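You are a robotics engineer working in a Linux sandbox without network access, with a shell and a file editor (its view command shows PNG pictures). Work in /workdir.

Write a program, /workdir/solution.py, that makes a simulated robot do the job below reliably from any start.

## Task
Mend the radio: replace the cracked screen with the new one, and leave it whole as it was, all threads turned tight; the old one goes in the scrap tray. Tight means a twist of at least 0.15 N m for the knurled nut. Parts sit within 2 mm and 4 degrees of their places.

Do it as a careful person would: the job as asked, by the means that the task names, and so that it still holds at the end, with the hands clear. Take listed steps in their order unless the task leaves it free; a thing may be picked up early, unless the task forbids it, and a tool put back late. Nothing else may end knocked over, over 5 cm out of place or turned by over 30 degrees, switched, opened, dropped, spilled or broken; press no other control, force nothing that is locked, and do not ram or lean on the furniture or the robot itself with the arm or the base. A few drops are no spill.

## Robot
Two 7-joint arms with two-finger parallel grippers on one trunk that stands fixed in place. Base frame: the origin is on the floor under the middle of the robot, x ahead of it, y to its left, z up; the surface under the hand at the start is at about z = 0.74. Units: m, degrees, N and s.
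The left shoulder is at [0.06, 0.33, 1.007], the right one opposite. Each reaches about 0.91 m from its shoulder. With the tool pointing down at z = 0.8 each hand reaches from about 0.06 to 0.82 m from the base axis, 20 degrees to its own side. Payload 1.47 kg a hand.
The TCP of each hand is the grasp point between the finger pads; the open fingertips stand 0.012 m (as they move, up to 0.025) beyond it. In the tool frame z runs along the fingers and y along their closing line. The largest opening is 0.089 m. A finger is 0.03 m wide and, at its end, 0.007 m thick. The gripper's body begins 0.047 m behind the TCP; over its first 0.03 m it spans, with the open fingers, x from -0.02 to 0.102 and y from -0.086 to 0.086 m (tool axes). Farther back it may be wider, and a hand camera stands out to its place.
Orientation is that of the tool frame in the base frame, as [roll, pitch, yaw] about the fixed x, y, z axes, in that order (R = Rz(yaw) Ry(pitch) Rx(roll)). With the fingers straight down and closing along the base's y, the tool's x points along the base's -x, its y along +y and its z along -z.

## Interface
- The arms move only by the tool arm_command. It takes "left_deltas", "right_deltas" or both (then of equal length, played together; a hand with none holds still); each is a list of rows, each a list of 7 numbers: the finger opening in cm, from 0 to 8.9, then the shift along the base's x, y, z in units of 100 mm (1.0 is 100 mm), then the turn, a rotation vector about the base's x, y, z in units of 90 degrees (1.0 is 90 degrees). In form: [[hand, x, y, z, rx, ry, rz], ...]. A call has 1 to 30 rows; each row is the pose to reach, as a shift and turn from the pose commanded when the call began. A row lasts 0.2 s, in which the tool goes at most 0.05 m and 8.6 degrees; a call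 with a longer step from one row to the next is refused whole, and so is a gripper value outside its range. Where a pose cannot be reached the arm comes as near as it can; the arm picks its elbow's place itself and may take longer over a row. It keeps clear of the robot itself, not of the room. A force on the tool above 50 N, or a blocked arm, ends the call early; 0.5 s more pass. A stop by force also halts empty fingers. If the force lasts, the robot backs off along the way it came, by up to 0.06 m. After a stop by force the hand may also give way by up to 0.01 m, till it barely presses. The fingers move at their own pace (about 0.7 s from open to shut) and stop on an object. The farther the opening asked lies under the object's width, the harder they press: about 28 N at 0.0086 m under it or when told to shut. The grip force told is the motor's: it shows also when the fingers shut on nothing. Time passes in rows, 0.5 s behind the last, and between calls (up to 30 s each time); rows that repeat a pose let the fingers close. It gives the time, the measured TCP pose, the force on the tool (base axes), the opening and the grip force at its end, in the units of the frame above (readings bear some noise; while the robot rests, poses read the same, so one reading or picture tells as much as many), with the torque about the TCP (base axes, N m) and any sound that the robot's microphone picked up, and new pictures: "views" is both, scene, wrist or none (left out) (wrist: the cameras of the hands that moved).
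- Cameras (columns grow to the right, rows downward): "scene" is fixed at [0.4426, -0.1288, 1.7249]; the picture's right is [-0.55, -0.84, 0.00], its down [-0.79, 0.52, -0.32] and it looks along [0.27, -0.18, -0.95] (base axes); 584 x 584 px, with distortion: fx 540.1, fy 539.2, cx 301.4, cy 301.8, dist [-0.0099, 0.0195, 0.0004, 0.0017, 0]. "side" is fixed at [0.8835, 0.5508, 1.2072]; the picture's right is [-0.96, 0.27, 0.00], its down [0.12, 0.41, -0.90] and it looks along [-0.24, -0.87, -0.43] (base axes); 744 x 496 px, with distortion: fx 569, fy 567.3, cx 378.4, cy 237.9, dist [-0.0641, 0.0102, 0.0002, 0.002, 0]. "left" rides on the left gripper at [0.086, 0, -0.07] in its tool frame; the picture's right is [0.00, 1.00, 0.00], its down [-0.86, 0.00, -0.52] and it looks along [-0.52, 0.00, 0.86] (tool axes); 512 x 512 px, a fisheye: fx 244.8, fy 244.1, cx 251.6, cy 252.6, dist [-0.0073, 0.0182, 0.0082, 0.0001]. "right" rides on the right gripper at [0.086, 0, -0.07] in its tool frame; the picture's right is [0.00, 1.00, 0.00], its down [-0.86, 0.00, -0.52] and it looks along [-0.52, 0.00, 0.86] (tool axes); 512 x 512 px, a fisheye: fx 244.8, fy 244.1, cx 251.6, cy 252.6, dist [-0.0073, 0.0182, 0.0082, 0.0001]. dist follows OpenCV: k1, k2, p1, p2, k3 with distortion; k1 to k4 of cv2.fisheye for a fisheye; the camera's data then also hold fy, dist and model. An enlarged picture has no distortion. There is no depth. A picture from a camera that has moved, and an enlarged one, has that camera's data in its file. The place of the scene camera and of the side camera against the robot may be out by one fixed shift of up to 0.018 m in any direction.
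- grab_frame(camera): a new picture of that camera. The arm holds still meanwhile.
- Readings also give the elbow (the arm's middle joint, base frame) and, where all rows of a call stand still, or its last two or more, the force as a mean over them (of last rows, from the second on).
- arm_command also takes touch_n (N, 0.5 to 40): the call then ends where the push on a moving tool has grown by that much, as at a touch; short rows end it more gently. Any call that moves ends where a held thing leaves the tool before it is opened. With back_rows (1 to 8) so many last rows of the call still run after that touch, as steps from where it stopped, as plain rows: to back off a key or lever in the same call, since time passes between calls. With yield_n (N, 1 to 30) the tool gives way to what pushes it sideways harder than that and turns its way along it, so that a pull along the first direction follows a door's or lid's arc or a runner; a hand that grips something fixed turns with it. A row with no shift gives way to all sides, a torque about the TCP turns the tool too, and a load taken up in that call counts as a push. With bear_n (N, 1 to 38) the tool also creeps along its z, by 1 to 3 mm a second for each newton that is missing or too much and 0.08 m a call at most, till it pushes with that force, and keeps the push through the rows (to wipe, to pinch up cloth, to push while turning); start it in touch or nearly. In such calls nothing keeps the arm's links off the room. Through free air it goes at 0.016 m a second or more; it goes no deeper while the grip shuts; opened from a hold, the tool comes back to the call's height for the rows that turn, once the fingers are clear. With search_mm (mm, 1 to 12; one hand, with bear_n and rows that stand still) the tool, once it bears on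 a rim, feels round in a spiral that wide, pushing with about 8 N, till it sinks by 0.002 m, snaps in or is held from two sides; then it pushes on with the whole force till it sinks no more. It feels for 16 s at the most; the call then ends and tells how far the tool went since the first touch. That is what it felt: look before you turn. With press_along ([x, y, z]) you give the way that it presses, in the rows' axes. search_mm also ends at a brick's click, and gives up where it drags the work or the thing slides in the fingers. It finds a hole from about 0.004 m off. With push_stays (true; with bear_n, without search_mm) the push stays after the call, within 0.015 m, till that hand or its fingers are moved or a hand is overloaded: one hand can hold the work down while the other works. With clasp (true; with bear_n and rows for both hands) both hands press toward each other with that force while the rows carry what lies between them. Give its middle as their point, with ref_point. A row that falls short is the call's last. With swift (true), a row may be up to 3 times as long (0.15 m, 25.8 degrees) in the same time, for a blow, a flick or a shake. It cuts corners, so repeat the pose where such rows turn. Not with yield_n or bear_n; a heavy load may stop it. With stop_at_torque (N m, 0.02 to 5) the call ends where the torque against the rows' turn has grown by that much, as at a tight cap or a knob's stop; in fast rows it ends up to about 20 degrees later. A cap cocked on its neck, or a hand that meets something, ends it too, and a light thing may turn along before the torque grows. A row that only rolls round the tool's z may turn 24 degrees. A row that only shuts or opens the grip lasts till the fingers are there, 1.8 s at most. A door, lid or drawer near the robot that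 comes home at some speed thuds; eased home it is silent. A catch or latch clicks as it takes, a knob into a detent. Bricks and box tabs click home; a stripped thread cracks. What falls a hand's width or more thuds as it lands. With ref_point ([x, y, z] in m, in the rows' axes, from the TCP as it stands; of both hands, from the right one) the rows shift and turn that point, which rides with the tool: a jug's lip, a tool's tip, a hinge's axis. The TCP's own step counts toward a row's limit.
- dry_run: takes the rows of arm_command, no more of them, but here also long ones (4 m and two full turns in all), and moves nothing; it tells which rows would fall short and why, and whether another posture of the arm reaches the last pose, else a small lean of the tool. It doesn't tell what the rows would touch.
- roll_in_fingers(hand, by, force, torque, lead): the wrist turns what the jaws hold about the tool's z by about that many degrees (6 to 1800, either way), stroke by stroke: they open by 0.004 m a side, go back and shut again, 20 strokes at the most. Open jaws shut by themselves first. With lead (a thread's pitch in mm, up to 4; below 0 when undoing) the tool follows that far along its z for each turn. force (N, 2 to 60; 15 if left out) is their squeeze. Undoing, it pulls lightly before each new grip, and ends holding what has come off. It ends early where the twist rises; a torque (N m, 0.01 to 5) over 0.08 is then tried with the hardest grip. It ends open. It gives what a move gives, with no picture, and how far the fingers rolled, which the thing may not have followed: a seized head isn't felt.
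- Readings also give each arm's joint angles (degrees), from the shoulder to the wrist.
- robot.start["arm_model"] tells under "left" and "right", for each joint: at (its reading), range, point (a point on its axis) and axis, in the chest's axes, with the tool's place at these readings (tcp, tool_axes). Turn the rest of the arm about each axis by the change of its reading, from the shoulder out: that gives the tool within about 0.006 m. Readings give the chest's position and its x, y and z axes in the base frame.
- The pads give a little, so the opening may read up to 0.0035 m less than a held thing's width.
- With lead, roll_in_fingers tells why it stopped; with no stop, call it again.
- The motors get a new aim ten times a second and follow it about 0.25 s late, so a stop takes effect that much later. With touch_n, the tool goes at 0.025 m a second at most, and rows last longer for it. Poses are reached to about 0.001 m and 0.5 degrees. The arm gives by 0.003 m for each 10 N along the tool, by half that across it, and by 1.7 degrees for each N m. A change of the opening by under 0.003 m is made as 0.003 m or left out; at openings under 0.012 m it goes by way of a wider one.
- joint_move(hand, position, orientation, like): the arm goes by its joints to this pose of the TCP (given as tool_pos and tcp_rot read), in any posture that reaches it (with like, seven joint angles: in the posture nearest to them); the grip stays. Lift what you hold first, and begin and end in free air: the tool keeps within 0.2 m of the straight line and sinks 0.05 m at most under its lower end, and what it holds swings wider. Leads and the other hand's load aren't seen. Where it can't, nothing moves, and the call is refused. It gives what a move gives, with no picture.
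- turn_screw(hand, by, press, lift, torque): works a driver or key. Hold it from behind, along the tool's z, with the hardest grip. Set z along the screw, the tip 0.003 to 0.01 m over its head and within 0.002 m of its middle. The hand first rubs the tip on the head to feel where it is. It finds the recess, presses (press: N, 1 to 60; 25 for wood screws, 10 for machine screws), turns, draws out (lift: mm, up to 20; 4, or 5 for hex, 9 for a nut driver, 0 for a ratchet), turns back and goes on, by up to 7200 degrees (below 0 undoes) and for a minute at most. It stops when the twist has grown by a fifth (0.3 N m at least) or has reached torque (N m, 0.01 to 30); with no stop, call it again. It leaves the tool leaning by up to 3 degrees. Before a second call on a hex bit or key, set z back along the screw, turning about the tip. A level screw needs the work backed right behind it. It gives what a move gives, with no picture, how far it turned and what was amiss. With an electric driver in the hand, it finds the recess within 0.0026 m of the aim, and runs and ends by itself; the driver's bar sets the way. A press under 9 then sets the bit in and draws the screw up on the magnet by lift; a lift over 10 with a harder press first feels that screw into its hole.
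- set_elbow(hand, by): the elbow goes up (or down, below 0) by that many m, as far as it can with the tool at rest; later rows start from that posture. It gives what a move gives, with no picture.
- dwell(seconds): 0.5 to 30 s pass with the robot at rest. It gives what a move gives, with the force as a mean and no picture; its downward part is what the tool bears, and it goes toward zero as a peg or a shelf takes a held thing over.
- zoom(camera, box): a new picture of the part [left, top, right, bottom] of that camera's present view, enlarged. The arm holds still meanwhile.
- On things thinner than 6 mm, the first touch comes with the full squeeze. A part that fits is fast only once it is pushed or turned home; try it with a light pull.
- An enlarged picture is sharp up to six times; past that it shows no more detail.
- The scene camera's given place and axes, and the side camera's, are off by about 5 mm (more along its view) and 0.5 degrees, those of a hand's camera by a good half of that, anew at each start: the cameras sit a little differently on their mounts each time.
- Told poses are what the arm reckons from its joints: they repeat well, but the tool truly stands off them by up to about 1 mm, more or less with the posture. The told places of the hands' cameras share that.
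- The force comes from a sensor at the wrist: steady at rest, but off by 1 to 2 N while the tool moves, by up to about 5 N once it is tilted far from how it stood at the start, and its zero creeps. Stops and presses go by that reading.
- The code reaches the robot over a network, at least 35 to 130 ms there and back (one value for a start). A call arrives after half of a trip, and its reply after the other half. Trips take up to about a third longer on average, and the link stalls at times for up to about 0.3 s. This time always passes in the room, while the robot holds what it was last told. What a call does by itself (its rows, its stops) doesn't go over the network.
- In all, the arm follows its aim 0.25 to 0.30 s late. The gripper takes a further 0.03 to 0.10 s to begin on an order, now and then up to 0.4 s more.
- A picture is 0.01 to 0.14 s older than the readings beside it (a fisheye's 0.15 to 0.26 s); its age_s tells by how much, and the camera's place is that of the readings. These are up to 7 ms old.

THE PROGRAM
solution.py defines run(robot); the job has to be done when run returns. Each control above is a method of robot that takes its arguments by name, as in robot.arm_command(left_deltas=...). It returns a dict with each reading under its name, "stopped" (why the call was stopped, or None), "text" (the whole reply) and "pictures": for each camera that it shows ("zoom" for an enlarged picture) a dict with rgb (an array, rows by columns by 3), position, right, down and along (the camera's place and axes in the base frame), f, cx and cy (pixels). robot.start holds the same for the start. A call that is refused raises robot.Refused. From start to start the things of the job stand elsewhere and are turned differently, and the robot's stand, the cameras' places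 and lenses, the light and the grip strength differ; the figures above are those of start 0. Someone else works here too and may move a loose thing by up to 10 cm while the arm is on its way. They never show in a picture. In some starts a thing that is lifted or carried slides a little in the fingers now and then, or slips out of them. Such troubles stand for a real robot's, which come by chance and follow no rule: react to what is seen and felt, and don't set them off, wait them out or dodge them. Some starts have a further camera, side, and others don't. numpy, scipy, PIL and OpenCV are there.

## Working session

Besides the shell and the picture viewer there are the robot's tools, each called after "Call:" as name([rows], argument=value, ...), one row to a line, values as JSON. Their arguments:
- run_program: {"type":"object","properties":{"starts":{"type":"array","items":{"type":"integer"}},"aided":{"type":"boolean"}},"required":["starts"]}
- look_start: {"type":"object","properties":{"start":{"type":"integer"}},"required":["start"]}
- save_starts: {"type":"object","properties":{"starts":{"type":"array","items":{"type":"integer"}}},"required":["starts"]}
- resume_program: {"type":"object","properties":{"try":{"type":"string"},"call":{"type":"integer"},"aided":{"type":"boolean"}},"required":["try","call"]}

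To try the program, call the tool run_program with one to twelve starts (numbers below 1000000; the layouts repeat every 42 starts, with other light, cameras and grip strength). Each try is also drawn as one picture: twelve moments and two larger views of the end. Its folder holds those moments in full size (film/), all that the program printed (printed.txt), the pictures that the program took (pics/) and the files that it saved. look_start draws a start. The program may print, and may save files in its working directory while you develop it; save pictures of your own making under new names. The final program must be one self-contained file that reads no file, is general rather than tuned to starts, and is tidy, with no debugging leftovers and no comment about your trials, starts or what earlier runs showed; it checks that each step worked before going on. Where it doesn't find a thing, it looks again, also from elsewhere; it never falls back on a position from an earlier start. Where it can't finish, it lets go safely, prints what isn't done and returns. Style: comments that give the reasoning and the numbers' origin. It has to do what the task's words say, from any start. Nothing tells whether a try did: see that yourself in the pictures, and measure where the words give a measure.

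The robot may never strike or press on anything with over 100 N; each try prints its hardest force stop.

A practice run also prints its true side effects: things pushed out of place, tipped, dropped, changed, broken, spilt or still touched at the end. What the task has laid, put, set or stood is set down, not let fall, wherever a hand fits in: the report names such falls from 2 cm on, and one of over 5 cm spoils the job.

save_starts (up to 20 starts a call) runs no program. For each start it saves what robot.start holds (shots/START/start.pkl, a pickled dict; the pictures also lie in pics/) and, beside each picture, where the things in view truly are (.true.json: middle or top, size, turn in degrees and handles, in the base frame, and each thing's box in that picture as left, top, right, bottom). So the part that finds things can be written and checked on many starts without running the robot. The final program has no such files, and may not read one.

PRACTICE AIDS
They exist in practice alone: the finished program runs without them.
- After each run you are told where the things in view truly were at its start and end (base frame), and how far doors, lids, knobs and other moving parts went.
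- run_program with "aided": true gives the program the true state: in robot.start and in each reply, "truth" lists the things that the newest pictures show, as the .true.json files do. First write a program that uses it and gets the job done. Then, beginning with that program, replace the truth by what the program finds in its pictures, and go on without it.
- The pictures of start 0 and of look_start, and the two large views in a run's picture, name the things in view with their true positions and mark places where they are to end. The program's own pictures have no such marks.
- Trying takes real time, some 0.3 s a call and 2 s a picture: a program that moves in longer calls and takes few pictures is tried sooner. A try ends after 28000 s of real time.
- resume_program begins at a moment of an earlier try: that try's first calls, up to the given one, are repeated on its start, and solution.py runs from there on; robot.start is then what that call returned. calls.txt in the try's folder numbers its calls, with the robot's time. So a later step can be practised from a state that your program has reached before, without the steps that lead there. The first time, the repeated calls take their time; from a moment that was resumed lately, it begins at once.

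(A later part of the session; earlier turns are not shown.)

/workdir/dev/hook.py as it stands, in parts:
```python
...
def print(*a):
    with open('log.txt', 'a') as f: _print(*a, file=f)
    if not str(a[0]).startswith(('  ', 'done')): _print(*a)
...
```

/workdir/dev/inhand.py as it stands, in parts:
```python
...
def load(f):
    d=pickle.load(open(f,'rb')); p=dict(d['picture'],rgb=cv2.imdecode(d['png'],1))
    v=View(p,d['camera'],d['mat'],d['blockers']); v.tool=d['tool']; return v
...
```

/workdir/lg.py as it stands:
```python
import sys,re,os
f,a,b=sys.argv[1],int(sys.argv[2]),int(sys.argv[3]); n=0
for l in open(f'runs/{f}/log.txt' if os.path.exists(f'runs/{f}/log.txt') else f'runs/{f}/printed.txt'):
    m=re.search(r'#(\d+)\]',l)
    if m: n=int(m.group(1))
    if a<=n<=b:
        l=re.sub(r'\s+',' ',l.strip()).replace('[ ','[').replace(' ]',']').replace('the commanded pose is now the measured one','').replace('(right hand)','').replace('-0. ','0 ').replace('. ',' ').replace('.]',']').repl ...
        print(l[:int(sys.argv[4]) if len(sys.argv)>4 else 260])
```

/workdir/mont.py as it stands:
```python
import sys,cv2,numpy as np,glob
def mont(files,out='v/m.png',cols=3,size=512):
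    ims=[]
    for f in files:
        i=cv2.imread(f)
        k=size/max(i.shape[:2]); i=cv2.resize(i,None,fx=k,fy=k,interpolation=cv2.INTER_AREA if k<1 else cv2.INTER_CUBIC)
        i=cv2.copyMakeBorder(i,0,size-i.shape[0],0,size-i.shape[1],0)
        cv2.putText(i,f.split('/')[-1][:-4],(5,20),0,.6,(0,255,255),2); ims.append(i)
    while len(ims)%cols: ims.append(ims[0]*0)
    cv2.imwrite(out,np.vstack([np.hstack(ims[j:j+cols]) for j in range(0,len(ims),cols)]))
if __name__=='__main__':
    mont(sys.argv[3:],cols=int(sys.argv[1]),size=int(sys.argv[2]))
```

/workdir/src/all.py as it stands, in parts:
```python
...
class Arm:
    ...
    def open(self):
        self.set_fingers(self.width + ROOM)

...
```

```bash
cd /workdir && python lg.py 022_start11 348 348 600;  python lg.py 022_start37 330 330 600; python - <<'E'
import pickle
s=pickle.load(open('/workdir/shots/0/start.pkl','rb'))
m=s['arm_model']['right']
for k,v in m.items(): print(k,v)
E
```

```text
[599.6 #348] r insert 5 [0 0 0 0 0 0 0] {bear_n: 5 search_mm: 3 press_along: [0 0 -1]} -> [669.1 -112.8 812.4] [180.0 -0.4 13.9] F [-1.6 2.2 1.2] Mz 0.03 w 0.0237 g 28.0 j 24 43 -6 2 |
[555.1 #330] r insert 5 [0 0 0 0 0 0 0] {bear_n: 5 search_mm: 3 press_along: [0 0 -1]} -> [483.1 -170.8 814.1] [-179.8 -0.2 28.0] F [-0.4 0.4 -0.1] Mz -0.01 w 0.0247 g 27.8 j -3 11 24 -2 | stopped in row 5 : it sank and bears again or is held from two sides; 
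at [-76.15, -20.89, 52.12, 120.85, 17.22, 73.04, 148.92]
range [[-175.0, 175.0], [-116.0, 118.0], [-175.0, 175.0], [-3.0, 181.0], [-175.0, 175.0], [-95.0, 178.0], [-175.0, 175.0]]
point [[0.06, -0.33, 0.0], [0.06, -0.33, 0.0], [0.035, -0.2286, 0.2737], [0.0824, -0.2479, 0.2852], [0.3934, -0.4085, 0.2564], [0.3934, -0.4085, 0.2564], [0.4586, -0.4476, 0.1594]]
axis [[0.0, 0.0, 1.0], [0.9709, 0.2394, 0.0], [-0.0854, 0.3462, 0.9343], [0.4195, 0.863, -0.2815], [0.8196, -0.4934, -0.2912], [0.5162, 0.8565, 0.0019], [0.0014, 0.0013, -1.0]]
slides [False, False, False, False, False, False, False]
tcp [0.4588, -0.4474, 0.0096]
tool_axes [[-1.0, 0.0001, -0.0014], [0.0001, 1.0, 0.0013], [0.0014, 0.0013, -1.0]]
```

```bash
cd /workdir && grep -E "#(348|330)\]" runs/022_start11/log.txt runs/022_start37/log.txt | grep insert | cut -d'|' -f2; python lg.py 022_start11 351 402 150 | grep -v recog | sed -e 's/ g [0-9.]* j .*|/ |/' -e 's/ Mz [-0-9.]*//' -e 's/sight<look//' | cut -c1-150 | uniq -w 22; ls runs/022_start11/film; python mont.py 4 390 runs/022_start11/f0{351,356,358,364,371,377,383,390}.jpg 2>&1 | tail -1; ls runs/022_start11/f03[5-9]*.jpg
```

```text
 
 stopped in row 5 (right hand): it sank and bears again, or is held from two sides; the commanded pose is now the measured one
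[601.6 #351] askew NUT confirm<install (669.2 -113.1 786.0 | 0.0 0.0 11.9) d (-9.8 1.1 -1.5 | 0.0 0.0 0.0) q 1.00 pic 351
screw the left nut on tight: the left nut does not sit in its seat
[603.4 #352] r move 5 [4.13 -27.82 -12.68 30 -0.11 0.38 5.48] -> [642.5 -128.7 872.4] [179.8 0.3 19.2] F [-0.3 -0.2 0.2] w 0.0407 g 0.1 j 23 3
[604.8 #353] r move 4 [4.13 -1.22 3.22 1.6 0.29 -0.22 0.18] -> [641 -125.6 874] [179.9 -0.1 19.4] F [-0.3 0.0 0.2] w 0.0407 g 0.1 j 23 33 -5 -2
[604.8 #354] askew NUT  (669.5 -113.0 786.4 | 0.0 0.0 11.9) d (0.2 -0.0 0.4 | 0.0 0.0 -0.0) q 0.95 pic 354
[606.6 #355] r move 4 [4.13 -9.39 -0.82 16.38 0.02 0.04 0.22] -> [631.2 -126.4 890.5] [179.9 -0.1 19.4] F [-0.4 0.0 -0.1] w 0.0407 g 0.1 j 24 3
[606.6 #356] askew NUT  (669.6 -112.9 786.6 | 0.0 0.0 11.9) d (0.1 0.0 0.4 | 0.0 0.0 -0.0) q 0.95 pic 356
[608.9 #357] r move 5 [4.13 38.89 13.76 -46.41 0.02 0.04 -7.66] -> [670.3 -112.3 844] [179.8 -0.1 12.0] F [-0.7 -0.3 0.0] w 0.0407 g 0.1 j 24 
[608.9 #358] askew NUT confirm<pick (669.4 -113.0 786.9 | 0.0 0.0 11.9) d (-1.2 -0.2 -2.5 | 0.0 0.0 -0.0) q 1.00 pic 358
[610.5 #359] r move 4 [4.13 -1.06 -0.5 0 0.05 0.04 -0.03] -> [668.9 -113 844.4] [179.8 -0.1 12.0] F [-0.7 -0.2 -0.2] w 0.0407 g 0.1 j 24 41 -6
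[612.3 #360] r move 6 [4.13 0.15 0 -29.19 0.05 0.04 -0.03] {touch_n: 5} -> [669.4 -112.4 814.6] [-179.7 -0.1 12.0] F [-0.5 -0.2 0.3] w 0.0407 
[613.5 #361] r set_fingers 1 [0 0 0 0 0 0 0] -> [669.5 -112.8 814.9] [-179.7 -0.1 12.0] F [-0.6 0.1 0.2] w 0.0241 |
[615.1 #362] r move 4 [0 0 0 29.07 0 0 0] -> [669.6 -112.5 844.1] [-179.5 -0.1 12.2] F [-0.1 -1.1 -6.2] w 0.0244 |
[615.1 #363] askew NUT measure_hold<pick (670.2 -111.4 815.4 | 5.7 -10.2 11.6) d (1.0 1.0 -0.8 | 5.5 -10.3 -0.5) q 1.00 pic 363
[615.1 #363] spot left nut (615.0 0.0 740.0 | 0.0 0.0 0.0)
[617.8 #364] r move 9 [0 -50.56 115.75 0.36 -7.1 8.92 -0.24] -> [619.2 4.2 844.8] [175.0 10.2 11.0] F [-0.2 1.9 -4.5] w 0.0252 g 27.5 j 33 57 
[617.8 #365] askew NUT measure_hold<set_down (615.4 2.8 814.0 | 8.3 -6.1 10.9) d (0.3 1.2 -2.5 | 8.1 -6.1 -0.4) q 1.00 pic 365
[619.0 #366] r move 5 [0 2.14 3.22 1.32 -9.18 4.41 0.07] -> [619.3 4.7 845.3] [171.4 12.7 10.4] F [-0.6 2.3 -4.8] w 0.0252 g 28.1 j 33 70 -4 1
[619.8 #367] r move 4 [0 1.78 1.7 0.52 -5.36 2.57 0.11] -> [619.6 4.4 845.6] [171.5 12.7 10.4] F [-0.5 2.3 -4.4] w 0.0252 g 28.2 j 33 70 -4 19
[621.5 #368] r move 17 [0 -119.6 -304.4 124.4 9.59 -11.88 -11.28] -> [583.9 -86.6 882] [173.8 8.9 7.5] F [-0.1 0.1 0.3] w 0.0 g 17.8 j 32 33 -
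screw the left nut on tight: the left nut slipped out of the fingers
[622.7 #369] r set_fingers 1 [4.13 0 0 0 0 0 0] -> [583.9 -86.6 881.7] [173.8 9.0 7.6] F [-0.4 -0.2 -0.1] w 0.0407 |
[624.7 #370] r move 7 [4.13 -39.36 -18.6 -8 8.45 -6.84 16.85] -> [544.6 -105.3 874] [-180.0 0.1 24.8] F [-0.4 0.2 -0.1] w 0.0407 g 0.1 j 29 18
[624.7 #371] askew NUT  (599.3 -46.0 787.2 | 0.0 0.0 7.7) d (0.2 -0.1 0.9 | 0.0 0.0 0.0) q 1.00 pic 371
[626.8 #372] r move 5 [4.13 19.32 40.59 17.19 0.01 -0.03 2.91] -> [563.5 -64.5 891.2] [-180.0 -0.1 27.7] F [-0.3 0.1 0.2] w 0.0407 g 0.0 j 30 
[626.8 #373] askew NUT  (599.1 -46.1 787.0 | 0.0 0.0 7.7) d (0.2 0.1 0.5 | 0.0 0.0 0.0) q 0.94 pic 373
[629.2 #374] r move 5 [4.13 35.3 18.53 -47.19 -0.02 0.03 9.97] -> [599.2 -45.7 843.6] [-179.9 0.2 37.5] F [-0.4 -0.1 -0.1] w 0.0407 g 0.0 j 29
[629.2 #375] askew NUT confirm<pick (598.4 -46.2 787.0 | 0.0 0.0 7.7) d (-0.7 -0.0 -0.1 | 0.0 0.0 0.0) q 1.00 pic 375
[630.8 #376] r move 4 [4.13 -0.73 -0.25 0.12 0.01 -0.07 0.07] -> [598.3 -45.8 843.5] [-179.9 0.2 38.0] F [-0.5 -0.3 0.2] w 0.0407 g 0.1 j 29 3
[632.6 #377] r move 6 [4.13 0.02 -0.12 -28.88 0.01 -0.07 -0.08] {touch_n: 5} -> [598.2 -46.6 815.2] [179.8 0.0 38.0] F [-0.5 -0.1 0.2] w 0.040
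[634.0 #378] r set_fingers 1 [0 0 0 0 0 0 0] -> [598.3 -46.5 815.6] [179.8 -0.1 38.1] F [-0.7 0.0 0.4] w 0.0241 |
[635.4 #379] r move 4 [0 0 0 29.65 0 0 0] -> [598.1 -46.5 844.5] [-179.8 -0.2 38.1] F [0.1 -1.0 -6.0] w 0.0244 |
[635.4 #380] askew NUT measure_hold<pick (598.8 -45.2 815.3 | 9.1 -7.8 7.1) d (0.8 0.7 -0.6 | 8.7 -7.9 -0.6) q 1.00 pic 380
[637.4 #381] r move 6 [0 19.27 50 0.24 -9.68 6.63 -0.26] -> [618.1 3.8 845.7] [176.2 10.8 37.4] F [1.5 0.6 -4.4] w 0.0244 g 28.3 j 33 54 -2 -4
[637.4 #382] askew NUT measure_hold<set_down (616.5 1.2 815.9 | 8.5 -8.7 6.8) d (1.0 1.0 -0.9 | 8.4 -8.3 -0.6) q 1.00 pic 382
[638.8 #383] r move 5 [0 2.69 3.6 -0.58 -9.38 7.38 -0.1] -> [618.6 5.8 845.9] [175.0 15.4 36.9] F [1.3 2.5 -2.5] w 0.0248 g 27.9 j 34 70 -2 -5
[639.6 #384] r move 5 [0 1.88 1.59 -1.36 -5.76 4.65 -0.11] -> [618.6 5.8 845.8] [174.9 15.4 36.9] F [0.9 2.7 -2.8] w 0.0248 g 27.8 j 34 70 -2 
[643.8 #385] r move 18 [0 -118.6 -305.8 124.2 9.85 -13.23 -37.34] -> [499.1 -301.3 970.2] [179.7 0.1 -0.1] F [-0.2 0.0 -0.1] w 0.0241 g 27.9 j
[645.0 #386] r go 1 [0 0 0 0 0 0 0] {hand: right position: [0.5 -0.3 0.97] orientation: [180 0 0] like: [0 0 0 115 0 65 0]} -> [500.2 -299.9 970.6] [1
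[648.7 #387] r move 18 [0 120.28 307.29 -126.06 -13.45 19.64 36.95] -> [607.7 -23.6 856.1] [174.2 20.2 32.7] F [-0.2 0.2 -0.1] w 0.0241 g 27.6
[649.5 #388] r move 5 [0 12.78 30.99 -11.56 -2.23 1.34 3.87] -> [607.7 -23.2 855.5] [174.3 20.2 32.7] F [-0.1 0.2 -0.3] w 0.0241 g 28.1 j 30 6
screw the left nut on tight: the right arm did not get where it was sent
[649.5 #388] spot left nut (565.0 -20.0 740.0 | 0.0 0.0 0.0)
[651.2 #389] r move 5 [0 -36.72 10.2 -10.96 -2.26 1.37 -0.03] -> [570.6 -13.4 844.4] [172.8 22.5 32.3] F [0.3 0.5 -0.4] w 0.0241 g 27.9 j 33 5
[651.2 #390] askew NUT measure_hold<set_down (562.3 -24.0 811.4 | -8.2 3.3 3.1) d (-2.7 -3.3 -4.5 | -8.1 3.5 -0.2) q 0.71 pic 390
[652.3 #391] r move 1 [0 0 0 4.51 0 0 0] -> [570.7 -13.4 849.3] [172.8 22.5 32.3] F [-0.1 0.3 -0.1] w 0.0241 |
[653.9 #392] r move 5 [0 0.8 -1.29 1.56 8.28 -2.99 -0.05] -> [571.1 -14.8 851] [178.2 15.9 34.1] F [0.1 0.3 -0.6] w 0.0241 g 28.2 j 29 46 5 0 
[657.1 #393] r move 13 [0 0.17 0.12 -64.13 0.16 -0.04 -0.05] {touch_n: 4} -> [572 -14.4 786.5] [178.6 15.6 34.2] F [-0.1 0.2 0.0] w 0.0241 g 2
[659.2 #394] r move 11 [0 0 0 -20 0 0 0] {touch_n: 2.5} -> [571.7 -13.9 777.7] [178.6 15.6 34.2] F [0.0 0.4 0.2] w 0.0241 |
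[660.4 #395] r move 6 [0 0 0 -11.14 0 0 0] {touch_n: 2.5} -> [571.6 -13.9 777.7] [178.6 15.6 34.2] F [0.2 0.2 0.3] w 0.0241 g 28.1 j 29 51 5 1
[661.4 #396] r set_fingers 1 [4.13 0 0 0 0 0 0] -> [571.6 -13.9 777.7] [178.6 15.6 34.2] F [0.0 0.2 -0.2] w 0.0407 |
[662.8 #397] r move 4 [4.13 0 0 66.3 0 0 0] -> [572.1 -14.5 843.8] [178.7 15.5 34.2] F [0.2 0.3 -0.2] w 0.0407 |
[665.2 #398] r move 9 [4.13 78.46 -181.09 78 7.51 -13.75 -21.24] -> [649.8 -195.6 921.7] [179.9 -0.2 12.9] F [-0.2 0.0 0.0] w 0.0407 g 0.0 j 1
[667.6 #400] r move 6 [4.13 -42.42 -71.74 -0.34 0.02 0.06 -6.32] -> [607.3 -267.4 921.1] [179.9 -0.2 6.4] F [-0.4 0.2 0.1] w 0.0407 g 0.0 j 9 
[670.4 #402] r move 10 [4.13 -76.61 226.38 -77.43 0.01 0.07 25.05] -> [531 -40.8 844.3] [179.9 0.2 31.5] F [-0.2 0.2 -0.1] w 0.0407 g 0.1 j 24
00_0s.png
01_35s.png
02_64s.png
03_111s.png
04_158s.png
05_225s.png
06_316s.png
07_441s.png
08_576s.png
09_715s.png
10_839s.png
11_947s.png
AttributeError: 'NoneType' object has no attribute 'shape'
runs/022_start11/f0351.jpg
runs/022_start11/f0354.jpg
runs/022_start11/f0356.jpg
runs/022_start11/f0358.jpg
runs/022_start11/f0363.jpg
runs/022_start11/f0365.jpg
runs/022_start11/f0371.jpg
runs/022_start11/f0373.jpg
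runs/022_start11/f0375.jpg
runs/022_start11/f0380.jpg
runs/022_start11/f0382.jpg
runs/022_start11/f0390.jpg
runs/022_start11/f0399.jpg
```

```bash
cd /workdir && grep -h "spot " runs/022_start10/log.txt | cut -c1-100; grep -h " insert " runs/022_start{5,10,11,22,37}/log.txt | grep -c search; grep -H " insert " runs/022_start{5,10,11,22,37}/log.txt | cut -c1-50; ls runs/022_start10/spot*; python - <<'E'
import sys; sys.path[:0]=['/workdir/dev']
from inhand import *
v=load('runs/022_start10/v0162.pkl'); cv2.imwrite('v/a.png',v.picture['rgb'][...,::-1])
E
python mont.py 3 480 v/a.png runs/022_start10/film/06*.png $(ls runs/022_start10/spot*.png | head -1)
```

```text
  [  62.6 #35] spot face plate (530.0 -475.0 740.0 | 0.0 0.0 0.0)
  [ 152.2 #85] spot left nut (525.0 -95.0 740.0 | 0.0 0.0 0.0)
  [ 253.8 #143] spot right nut (515.0 -395.0 740.0 | 0.0 0.0 0.0)
  [ 289.9 #167] spot face plate (690.0 -635.0 740.0 | 0.0 0.0 0.0)
  [ 321.0 #185] spot screen frame (455.0 -290.0 740.0 | 0.0 0.0 0.0)
  [ 352.2 #204] spot cracked screen (620.0 95.0 740.0 | 0.0 0.0 0.0)
8
runs/022_start5/log.txt:    [ 463.5 #290] r insert
runs/022_start5/log.txt:    [ 592.4 #366] r insert
runs/022_start11/log.txt:    [ 599.6 #348] r inser
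runs/022_start11/log.txt:    [ 701.0 #421] r inser
runs/022_start11/log.txt:    [ 838.9 #501] r inser
runs/022_start22/log.txt:    [ 563.5 #333] r inser
runs/022_start22/log.txt:    [ 699.6 #409] r inser
runs/022_start37/log.txt:    [ 555.1 #330] r inser
runs/022_start10/spot0035.png
runs/022_start10/spot0085.png
runs/022_start10/spot0143.png
runs/022_start10/spot0167.png
runs/022_start10/spot0185.png
runs/022_start10/spot0204.png
```

View /workdir/v/m.png

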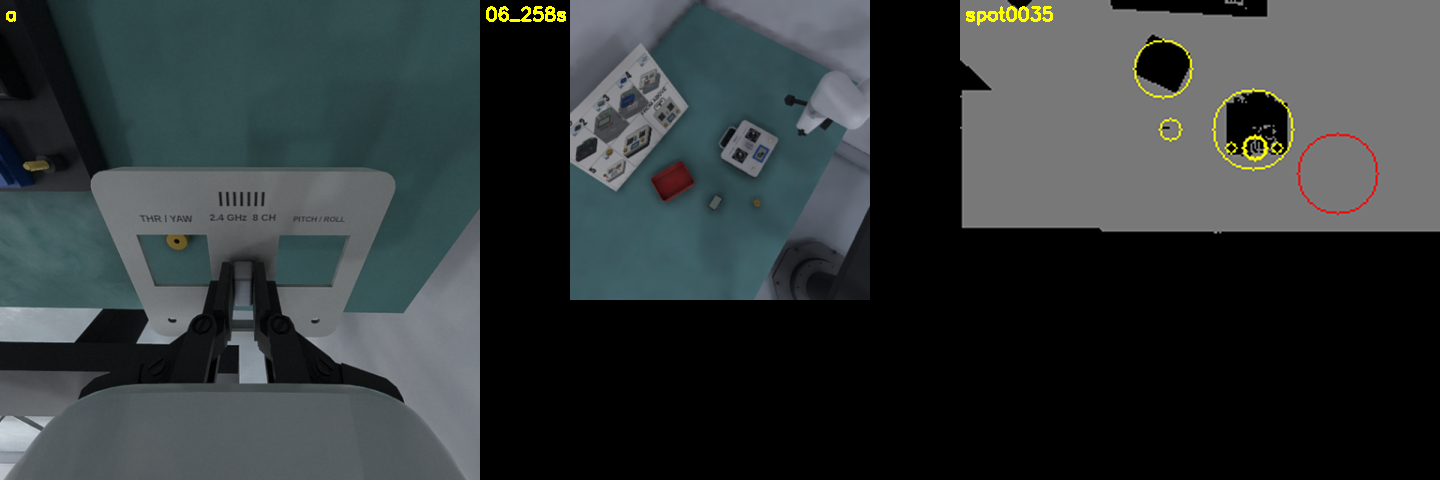

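```bash
cd /workdir && cat src/a_vision.py
```

```text
"""Mends the radio: takes it apart, scraps the cracked screen, fits the new one and screws it together again.

The order is that of the instruction sheet on the table, backward and then forward: two knurled nuts, face plate,
screen frame, screen. Things are found by their colour in wide pictures and then measured by fitting their edges in
enlarged pictures of the hand's camera. A part and its seat are measured by the same camera from the same place, so
that most errors of the arm and of the camera cancel. The right hand does the work; the left one only carries what
lies beyond the right one's reach.

Lengths are in metres and angles in degrees, unless a comment says otherwise.
"""
from functools import partial
from itertools import product

import cv2
import numpy as np
from numpy.linalg import inv, norm
from scipy.optimize import least_squares
from scipy.spatial.transform import Rotation

MM = 0.001
TABLE = 0.74  # the table's height, from the robot's description
UP = np.array([0.0, 0.0, 1.0])
STILL = np.zeros(3)


# ---------------------------------------------------------------- poses (4 x 4 matrices)

def pose(x=0.0, y=0.0, z=0.0, yaw=0.0, pitch=0.0, roll=0.0):
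    T = np.eye(4)
    T[:3, :3] = Rotation.from_euler('xyz', [roll, pitch, yaw], degrees=True).as_matrix()
    T[:3, 3] = x, y, z
    return T


def nudge(v):
    """The pose of a shift (m) and a rotation vector (rad)."""
    T = np.eye(4)
    T[:3, :3] = Rotation.from_rotvec(v[3:]).as_matrix()
    T[:3, 3] = v[:3]
    return T


def apply(T, points):
    return np.asarray(points) @ T[:3, :3].T + T[:3, 3]


def moved(T, shift, turn=STILL):
    """T shifted, and turned about its own origin by a rotation vector, both in base axes."""
    T = T.copy()
    T[:3, 3] += shift
    T[:3, :3] = Rotation.from_rotvec(turn, degrees=True).as_matrix() @ T[:3, :3]
    return T


def yaw_of(T):
    return np.degrees(np.arctan2(T[1, 0], T[0, 0]))


def level(T, z):
    """T laid level at the height z."""
    return pose(*T[:2, 3], z, yaw_of(T))


def wrap(degrees):
    return (degrees + 180) % 360 - 180


def rotvec(A, B):
    """The turn from pose A to pose B, in base axes."""
    return Rotation.from_matrix(B[:3, :3] @ A[:3, :3].T).as_rotvec(degrees=True)


def distance(A, B):
    return norm(A[:3, 3] - B[:3, 3])


def angle(A, B):
    return norm(rotvec(A, B))


def lean(A, B):
    """The angle between the z axes of two poses."""
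    return np.degrees(np.arccos(min(A[:3, 2] @ B[:3, 2], 1)))


# ---------------------------------------------------------------- what the things look like

# The paints, as log(R / G), log(B / G) and log(G) less those of the teal mat in the same picture: the light and the
# camera's colour cast drop out of that difference. 'board' is the green circuit board.
COLOURS = {'mat': (0, 0, 0), 'pale': (0.33, -0.04, 0.1), 'dark': (0.36, 0.03, -1.1), 'blue': (-0.1, 0.7, -0.5),
           'brass': (0.58, -0.75, -0.1), 'red': (1.5, 0, -1.05), 'board': (-0.3, -0.5, -0.4)}

# Mixes of R, G and B that are higher on each paint than on whatever lies next to it.
WHITE, BLACK = np.array([1.0, 0, 0]), np.array([0, -0.5, -0.5])
BLUE, BRASS, RED = np.array([0, -1.0, 1]), np.array([1.0, 0, -1]), np.array([1.0, -1, 0])


class Loop:
    """An edge of a thing: a level rounded rectangle (all in mm) with the paint `mix` inside, or outside of a hole.

    `others` are (inset, height) of further edges of the same wall; the one that stands out most makes the outline.
    Of a `bare` loop only the side that faces away from the camera is used, as the near side shows too little."""

    def __init__(self, size, radius, z, mix, at=(0, 0), others=(), bare=False, hole=False):
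        half = np.array(size) / 2 - radius
        points, normals = [], []
        for quarter, signs in enumerate([(1, 1), (-1, 1), (-1, -1), (1, -1)]):
            centre = at + half * signs
            count = int(radius * np.pi / 2)  # a point for each mm of a corner, and for each 1.5 mm of a side
            for turn in (quarter + (np.arange(count) + 0.5) / max(count, 1)) * np.pi / 2:
                normals.append(np.array([np.cos(turn), np.sin(turn)]))
                points.append(centre + radius * normals[-1])
            normal = np.round([np.cos((quarter + 1) * np.pi / 2), np.sin((quarter + 1) * np.pi / 2)])
            along, length = np.array([-normal[1], normal[0]]), 2 * half[quarter % 2]
            for s in np.linspace(1, length - 1, int(length / 1.5)):
                normals.append(normal)
                points.append(centre + radius * normal + s * along)
        self.points = np.c_[points, np.full(len(points), z)] * MM
        self.normals = np.c_[normals, np.zeros(len(points))]
        self.levels = np.array([self.points] + [self.points - self.normals * inset * MM + UP * (height - z) * MM
                                                for inset, height in others])
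        self.mix, self.bare, self.hole = -mix if hole else mix, bare, hole

    def outline(self, eye):
        """The points that stand out against the background as seen from `eye`, and which of them are of use."""
        ray, sign = self.levels - eye, -1 if self.hole else 1
        outermost = (sign * (ray * self.normals).sum(-1) / abs(ray[..., 2])).argmax(0)
        facing = sign * (ray[0] * self.normals).sum(-1) < 0
        return self.levels[outermost, np.arange(len(outermost))], ~(facing & self.bare)


def ring(diameter, z, mix, **more):
    return Loop((diameter, diameter), diameter / 2, z, mix, **more)


class Shape:
    """A thing's looks, with the origin in the middle of its underside.

    It looks the same after a turn by `period` (0: round). Its first `area` loops bound the face that has its colour.
    `posts` are loops that are not looked for, but that stand in the fingers' way."""

    def __init__(self, size, colour, period, area, loops, posts=()):
        self.size, self.colour, self.period = np.array(size) * MM, colour, period
        self.area, self.loops = loops[:area], loops
        self.tops = np.concatenate([loop.points for loop in (*loops, *posts)])
        self.top = loops[0].points[0, 2]
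        self.radius = np.hypot(*self.size[:2]) / 2
        self.large = self.radius > 0.05

    def nearest(self, T, reference):
        """Of the poses that look the same as T, the one turned least from the reference."""
        turn = wrap(yaw_of(reference) - yaw_of(T))
        return T @ pose(yaw=round(turn / self.period) * self.period if self.period else turn)


# All sizes are measured on the things themselves. The radio's x runs from its left to its right stick, its y from
# the screen to the handle.
PLATE = Shape((170, 150, 34), 'pale', 360, 4, [
    Loop((170, 150), 12, 16, WHITE, others=[(0, 0)]),
    Loop((45, 45), 0, 16, WHITE, at=(-46, 14), bare=True, hole=True),  # the windows for the sticks and the screen
    Loop((45, 45), 0, 16, WHITE, at=(46, 14), bare=True, hole=True),
    Loop((61, 41), 0, 16, WHITE, at=(0, -46), bare=True, hole=True)],
    posts=[Loop((14, 22), 0, 34, WHITE, at=(0, 4))])  # the lug to lift it by
BODY = Shape((170, 150, 66), 'dark', 360, 1, [
    Loop((170, 150), 12, 26, BLACK, bare=True),
    ring(38.2, 43.5, WHITE, at=(-46, 14)), ring(34, 43.5, WHITE, at=(-46, 14), hole=True),  # rings round the sticks
    ring(38.2, 43.5, WHITE, at=(46, 14)), ring(34, 43.5, WHITE, at=(46, 14), hole=True)],
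    posts=[ring(10, 66, WHITE, at=(-46, 14)), ring(10, 66, WHITE, at=(46, 14)),  # sticks, studs and handle
           ring(6, 52, BRASS, at=(-64, -50)), ring(6, 52, BRASS, at=(64, -50)),
           Loop((90, 40), 10, 18, WHITE, at=(0, 95))])
FRAME = Shape((65, 45, 17.5), 'blue', 180, 2, [
    Loop((65, 45), 2, 12, BLUE, others=[(0, 0), (2.5, 17.5)]),
    Loop((47, 27), 0, 17.5, BLUE, others=[(0, 15)], hole=True)])
SCREEN = Shape((52, 32, 19), 'pale', 180, 1, [Loop((45.9, 25.9), 0, 19, WHITE)],  # the window in its dark bezel
               posts=[Loop((52, 32), 0, 19, BLACK)])
NUT = Shape((24.5, 24.5, 14), 'brass', 0, 1, [
    ring(23.6, 14, BRASS, others=[(-0.33, 13.4)], bare=True), ring(6.6, 14, BRASS, hole=True)])
TRAY = Shape((130, 100, 25), 'red', 180, 1, [Loop((130, 100), 8, 25, RED, others=[(0, 0)])])


# ---------------------------------------------------------------- pictures

def grid(centre, half, z, step):
    xs, ys = (c + np.arange(-round(h / step), round(h / step) + 1) * step for c, h in zip(centre, half))
    return np.stack(np.meshgrid(xs, ys, [z], indexing='ij'), -1)[:, :, 0]


class View:
    """A picture with its camera. Boxes in `blockers` (pose, low corner, high corner) hide what lies behind them."""

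    def __init__(self, picture, camera=None, mat=None, blockers=()):
        self.picture, self.blockers = picture, blockers
        self.rgb = cv2.GaussianBlur(picture['rgb'].astype(np.float32), (0, 0), 0.7)  # against the grain
        told = np.array([picture[key] for key in ('right', 'down', 'along', 'position')]).T
        self.camera = np.r_[told, [[0, 0, 0, 1]]] if camera is None else camera
        self.mat = self.mat_tone() if mat is None else mat

    def mat_tone(self):
        """The mat's tone: it covers most of the table ahead of the robot, and has far less red than green."""
        points = grid((0.55, -0.05), (0.25, 0.45), TABLE, 5 * MM)
        tones = self.tones(points)[self.shows(points)]
        teal = tones[(tones[:, 0] < -0.2) & (abs(tones[:, 1]) < 0.25)]
        return np.median(teal if len(teal) > 100 else tones, axis=0)

    def project(self, points):
        """Pixels of points in the base frame, by OpenCV's lens models."""
        camera, picture = self.camera, self.picture
        x, y, z = np.moveaxis((points - camera[:3, 3]) @ camera[:3, :3], -1, 0)
        k = picture.get('dist')
        if picture.get('model') == 'fisheye':
            r = np.maximum(np.hypot(x, y), 1e-9)
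            t = np.arctan2(r, z)
            scale = t * np.polyval([k[3], k[2], k[1], k[0], 1], t * t) / r
            a, b = x * scale, y * scale
        else:
            a, b = x / np.maximum(z, 1e-6), y / np.maximum(z, 1e-6)
            if k is not None:
                r2 = np.minimum(a * a + b * b, 2)  # the polynomial would fold far points back into the picture
                scale = np.polyval([k[4], k[1], k[0], 1], r2)
                a, b = (a * scale + 2 * k[2] * a * b + k[3] * (r2 + 2 * a * a),
                        b * scale + 2 * k[3] * a * b + k[2] * (r2 + 2 * b * b))
        return np.stack([picture['cx'] + picture['f'] * a, picture['cy'] + picture.get('fy', picture['f']) * b], -1)

    def shows(self, points):
        """Which points lie in the picture and behind no blocker."""
        pixels = self.project(points)
        seen = ((pixels > 2) & (pixels < np.array(self.rgb.shape[1::-1]) - 3)).all(-1)
        seen &= (points - self.camera[:3, 3]) @ self.camera[:3, 2] > 0
        for T, low, high in self.blockers:
            eye = apply(inv(T), self.camera[:3, 3])
            ray = apply(inv(T), points) - eye + 1e-12
            a, b = (low - eye) / ray, (high - eye) / ray
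            enter, leave = np.minimum(a, b).max(-1), np.maximum(a, b).min(-1)
            seen &= ~((enter < leave) & (leave > 0) & (enter < 1))
        return seen

    def sample(self, pixels):
        pixels = pixels.astype(np.float32)
        return cv2.remap(self.rgb, pixels[..., 0], pixels[..., 1], cv2.INTER_LINEAR)

    def tones(self, points):
        """log(R / G), log(B / G) and log(G) at a grid of points."""
        logs = np.log(self.sample(self.project(points)) + 4)  # the 4 keeps the grain of black places small
        return np.stack([logs[..., 0] - logs[..., 1], logs[..., 2] - logs[..., 1], logs[..., 1]], -1)

    def colours(self, points):
        """The name of the colour at a grid of points, or '' where unseen. Brightness counts less, for the shadows."""
        tones = (self.tones(points) - self.mat)[..., None, :]
        nearest = (((tones - list(COLOURS.values())) * [1, 1, 0.3]) ** 2).sum(-1).argmin(-1)
        return np.where(self.shows(points), np.array(list(COLOURS))[nearest], '')


def candidates(view, shape, z, centre, half, count):
    """Rough poses (score, pose), best first: where the shape's colour fills its face and not a 4 mm band round it."""
    step = 2 * MM if shape.large or max(half) > 0.2 else MM
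    points = grid(centre, np.array(half) + shape.radius, z + shape.top, step)
    colours = view.colours(points)
    found = ((colours == shape.colour) + 0.4 * (colours == '')).astype(np.float32)  # unseen: neither for nor against
    n, band = int((shape.radius + 8 * MM) / step), np.ones((2 * round(4 * MM / step) + 1,) * 2, np.uint8)
    best, best_yaw = np.full(found.shape, -1.0), np.zeros(found.shape)
    for yaw in np.arange(0, shape.period or 1, 3 if shape.large else 6):
        inside, holes = np.zeros((2, 2 * n + 1, 2 * n + 1), np.uint8)
        for loop in shape.area:
            corners = np.round((apply(pose(yaw=yaw), loop.points)[:, 1::-1] / step + n) * 16).astype(np.int32)
            cv2.fillPoly(holes if loop.hole else inside, [corners], 1, shift=4)
        rim = cv2.dilate(inside, band) - inside + holes
        inside -= holes
        score = cv2.filter2D(found, -1, inside / inside.sum() - rim / rim.sum(), borderType=cv2.BORDER_CONSTANT)
        best_yaw[score > best] = yaw
        best = np.maximum(best, score)
    result = []
    for _ in range(count):
        i, j = np.unravel_index(best.argmax(), best.shape)
        result.append((best[i, j], pose(*points[i, j, :2], z, best_yaw[i, j])))
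        best[norm(points - points[i, j], axis=-1) < shape.radius] = -1
    return result


def match_edges(view, shape, T, span):
    """Looks across each visible edge point, `span` either way, for the strongest step of its paint.

    Returns the points in the thing's axes, their normals and found places in the picture, each step's contrast,
    and its distance from where it was expected."""
    eye = apply(inv(T), view.camera[:3, 3])
    points, normals, mixes = [], [], []
    for loop in shape.loops:
        outline, keep = loop.outline(eye)
        keep &= view.shows(apply(T, outline))
        points.append(outline[keep])
        normals.append(loop.normals[keep])
        mixes.append(np.tile(loop.mix, (keep.sum(), 1)))
    points, normals, mixes = map(np.concatenate, (points, normals, mixes))
    if len(points) < 25:  # under half a nut's outline: too little to tell anything from
        return np.zeros((0, 3)), np.zeros((0, 2)), np.zeros((0, 2)), np.zeros(0), np.zeros(0)
    pixels = view.project(apply(T, points))
    outward = view.project(apply(T, points + normals * MM)) - pixels
    along = view.project(apply(T, points + np.cross(UP, normals) * MM)) - pixels
    across = along[:, ::-1] * [1, -1] / norm(along, axis=1, keepdims=True)
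    scale = (across * outward).sum(1)
    across, scale = across * np.sign(scale)[:, None], abs(scale) / MM + 1e-9
    reach = np.clip(span * np.median(scale), 2, 100)

    # A profile in half pixels, averaged along the edge; the step is taken over 2 pixels, which covers the blur.
    steps = np.arange(-np.ceil(reach) - 2, np.ceil(reach) + 2.1, 0.5)
    lines = pixels[:, None] + across[:, None] * steps[:, None]
    rgb = sum(view.sample(lines + along[:, None] * s) for s in (-0.4, 0, 0.4)) / 3
    profile = (rgb * mixes[:, None]).sum(-1)
    fall = (profile[:, :-4] - profile[:, 4:]) / (rgb.mean((1, 2))[:, None] + 10)

    # Nearer steps are preferred, and a parabola through the peak places it between the samples.
    steps, rows = steps[2:-2], np.arange(len(points))
    peak = (fall * np.exp(-0.5 * (steps / reach) ** 2))[:, 1:-1].argmax(1) + 1
    before, top, after = (fall[rows, peak + d] for d in (-1, 0, 1))
    offset = steps[peak] + 0.5 * np.clip(0.5 * (after - before) / np.maximum(2 * top - before - after, 1e-6), -1, 1)
    return points, across, pixels + across * offset[:, None], top, offset / scale


CONTRAST = 0.08  # the least step that counts as an edge, as a share of the brightness: well above the grain
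SURE, LIKELY = 0.8, 0.6  # shares of the edges found: shadows and things in front cost a true fit up to a quarter

# How freely a fit may shift (mm) and turn (degrees) a thing along its own axes. Even a thing that lies on the table
# gets some play in height, since the tool stands off its told pose by up to 1 mm.
UNTILTED, ASKEW = (20, 20, 4, 0, 0, 10), (20, 20, 10, 10, 10, 10)
UNITS = np.array([MM] * 3 + [np.pi / 180] * 3)
NEAR, WIDE = (4, 2, 1, 0.6), (8, 4, 2, 1, 0.6)  # mm, ever narrower searches for the edges


def fit(view, shape, T, play=UNTILTED, spans=NEAR):
    """Moves the shape onto the edges in the view. Returns the share of its edges that were found, and its pose."""
    play = np.array(play) * UNITS * [1, 1, 1, 1, 1, shape.period > 0]
    x = np.zeros(6)
    for span in spans:
        points, across, found, contrast, _ = match_edges(view, shape, T @ nudge(x * play), span * MM)

        def misfit(x):
            return ((view.project(apply(T @ nudge(x * play), points)) - found) * across).sum(1)

        slope = np.stack([(misfit(x + 1e-3 * e) - misfit(x)) / 1e-3 for e in np.eye(6)], 1)
        for tolerance in (4 * span, 2 * span, span, span):  # pixels; matches that stay far off lose their weight
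            error = misfit(x)
            weight = (contrast > CONTRAST) / (1 + (error / tolerance) ** 2) ** 2 / 4
            x -= np.linalg.solve(slope.T * weight @ slope + np.eye(6), slope.T * weight @ error + x)
    *_, contrast, offset = match_edges(view, shape, T @ nudge(x * play), MM)
    found = (contrast > CONTRAST) & (abs(offset) < 0.6 * MM)
    return found.mean() if len(found) else 0.0, T @ nudge(x * play)


def best_of(fits):
    return max(fits, key=lambda found: found[0], default=(0.0, None))


def recognise(view, shape, guess, half):
    """The best level fit of the shape within `half` of the guess."""
    best = fit(view, shape, guess)
    if best[0] < SURE:
        roughs = [T @ pose(yaw=flip) for _, T in candidates(view, shape, guess[2, 3], guess[:2, 3], (half, half), 2)
                  for flip in ((0, 180) if shape.period == 360 else (0,))]
        best = best_of([best, *(fit(view, shape, T, UNTILTED, WIDE) for T in roughs)])
    return best[0], shape.nearest(best[1], guess)


def fit_askew(view, shape, T, doubt):
    """A fit that may tilt the shape. A tilt under `doubt` is taken for noise unless it fits clearly better."""
    plain = best_of(fit(view, shape, T, UNTILTED, spans) for spans in (NEAR, WIDE))
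    tilted = fit(view, shape, plain[1], ASKEW)
    best = tilted if tilted[0] > plain[0] + (0.1 if lean(T, tilted[1]) < doubt else -0.02) else plain
    if best[0] < SURE:  # a fit finds its way from some 10 degrees off, so steeper tilts need their own beginnings
        top = pose(z=shape.top)
        steep = best_of(fit(view, shape, P @ top @ pose(pitch=pitch, roll=roll) @ inv(top), ASKEW, WIDE)
                        for P, pitch, roll in product((T, plain[1]), (0, -18, 18), (0, -18, 18)))
        best = steep if steep[0] > best[0] + 0.1 else best
    return best


def cracked(view, T):
    """Whether the screen at T is the cracked one: blue-black blots cover a third of its green-grey window.

    They are 0.13 to 0.3 higher in log(B / G), which a shadow changes by 0.03 at most."""
    points = apply(T, grid((0, 0), (20 * MM, 10 * MM), SCREEN.top, MM))
    blue = view.tones(points)[..., 1]
    return np.percentile(blue, 90) - np.percentile(blue, 30) > 0.08


def camera_seat(sightings, z):
    """How the camera truly sits on the hand, from (told camera, seen pose) of one level thing at the height z.

    The thing must come out at the same place however the hand is rolled. Returns the camera's correction in its own
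    axes, and the worst misfit in units of what a sighting is good for (0.25 mm, 0.12 degrees)."""
    play = np.array([3, 3, 3, 0.4, 0.4, 0.4]) * UNITS  # the mount's tolerance, from the robot's description
    first = sightings[0][1]

    def misfit(x):
        true = pose(first[0, 3] + x[6] * MM, first[1, 3] + x[7] * MM, z, yaw_of(first) + x[8])
        seen = [camera @ nudge(x[:6] * play) @ inv(camera) @ T for camera, T in sightings]
        errors = [np.r_[(T - true)[:3, 3] / (0.25 * MM), rotvec(true, T) / 0.12] for T in seen]
        return np.concatenate([x[:6], *errors])

    result = least_squares(misfit, np.zeros(9))
    return nudge(result.x[:6] * play), abs(result.fun).max()
```

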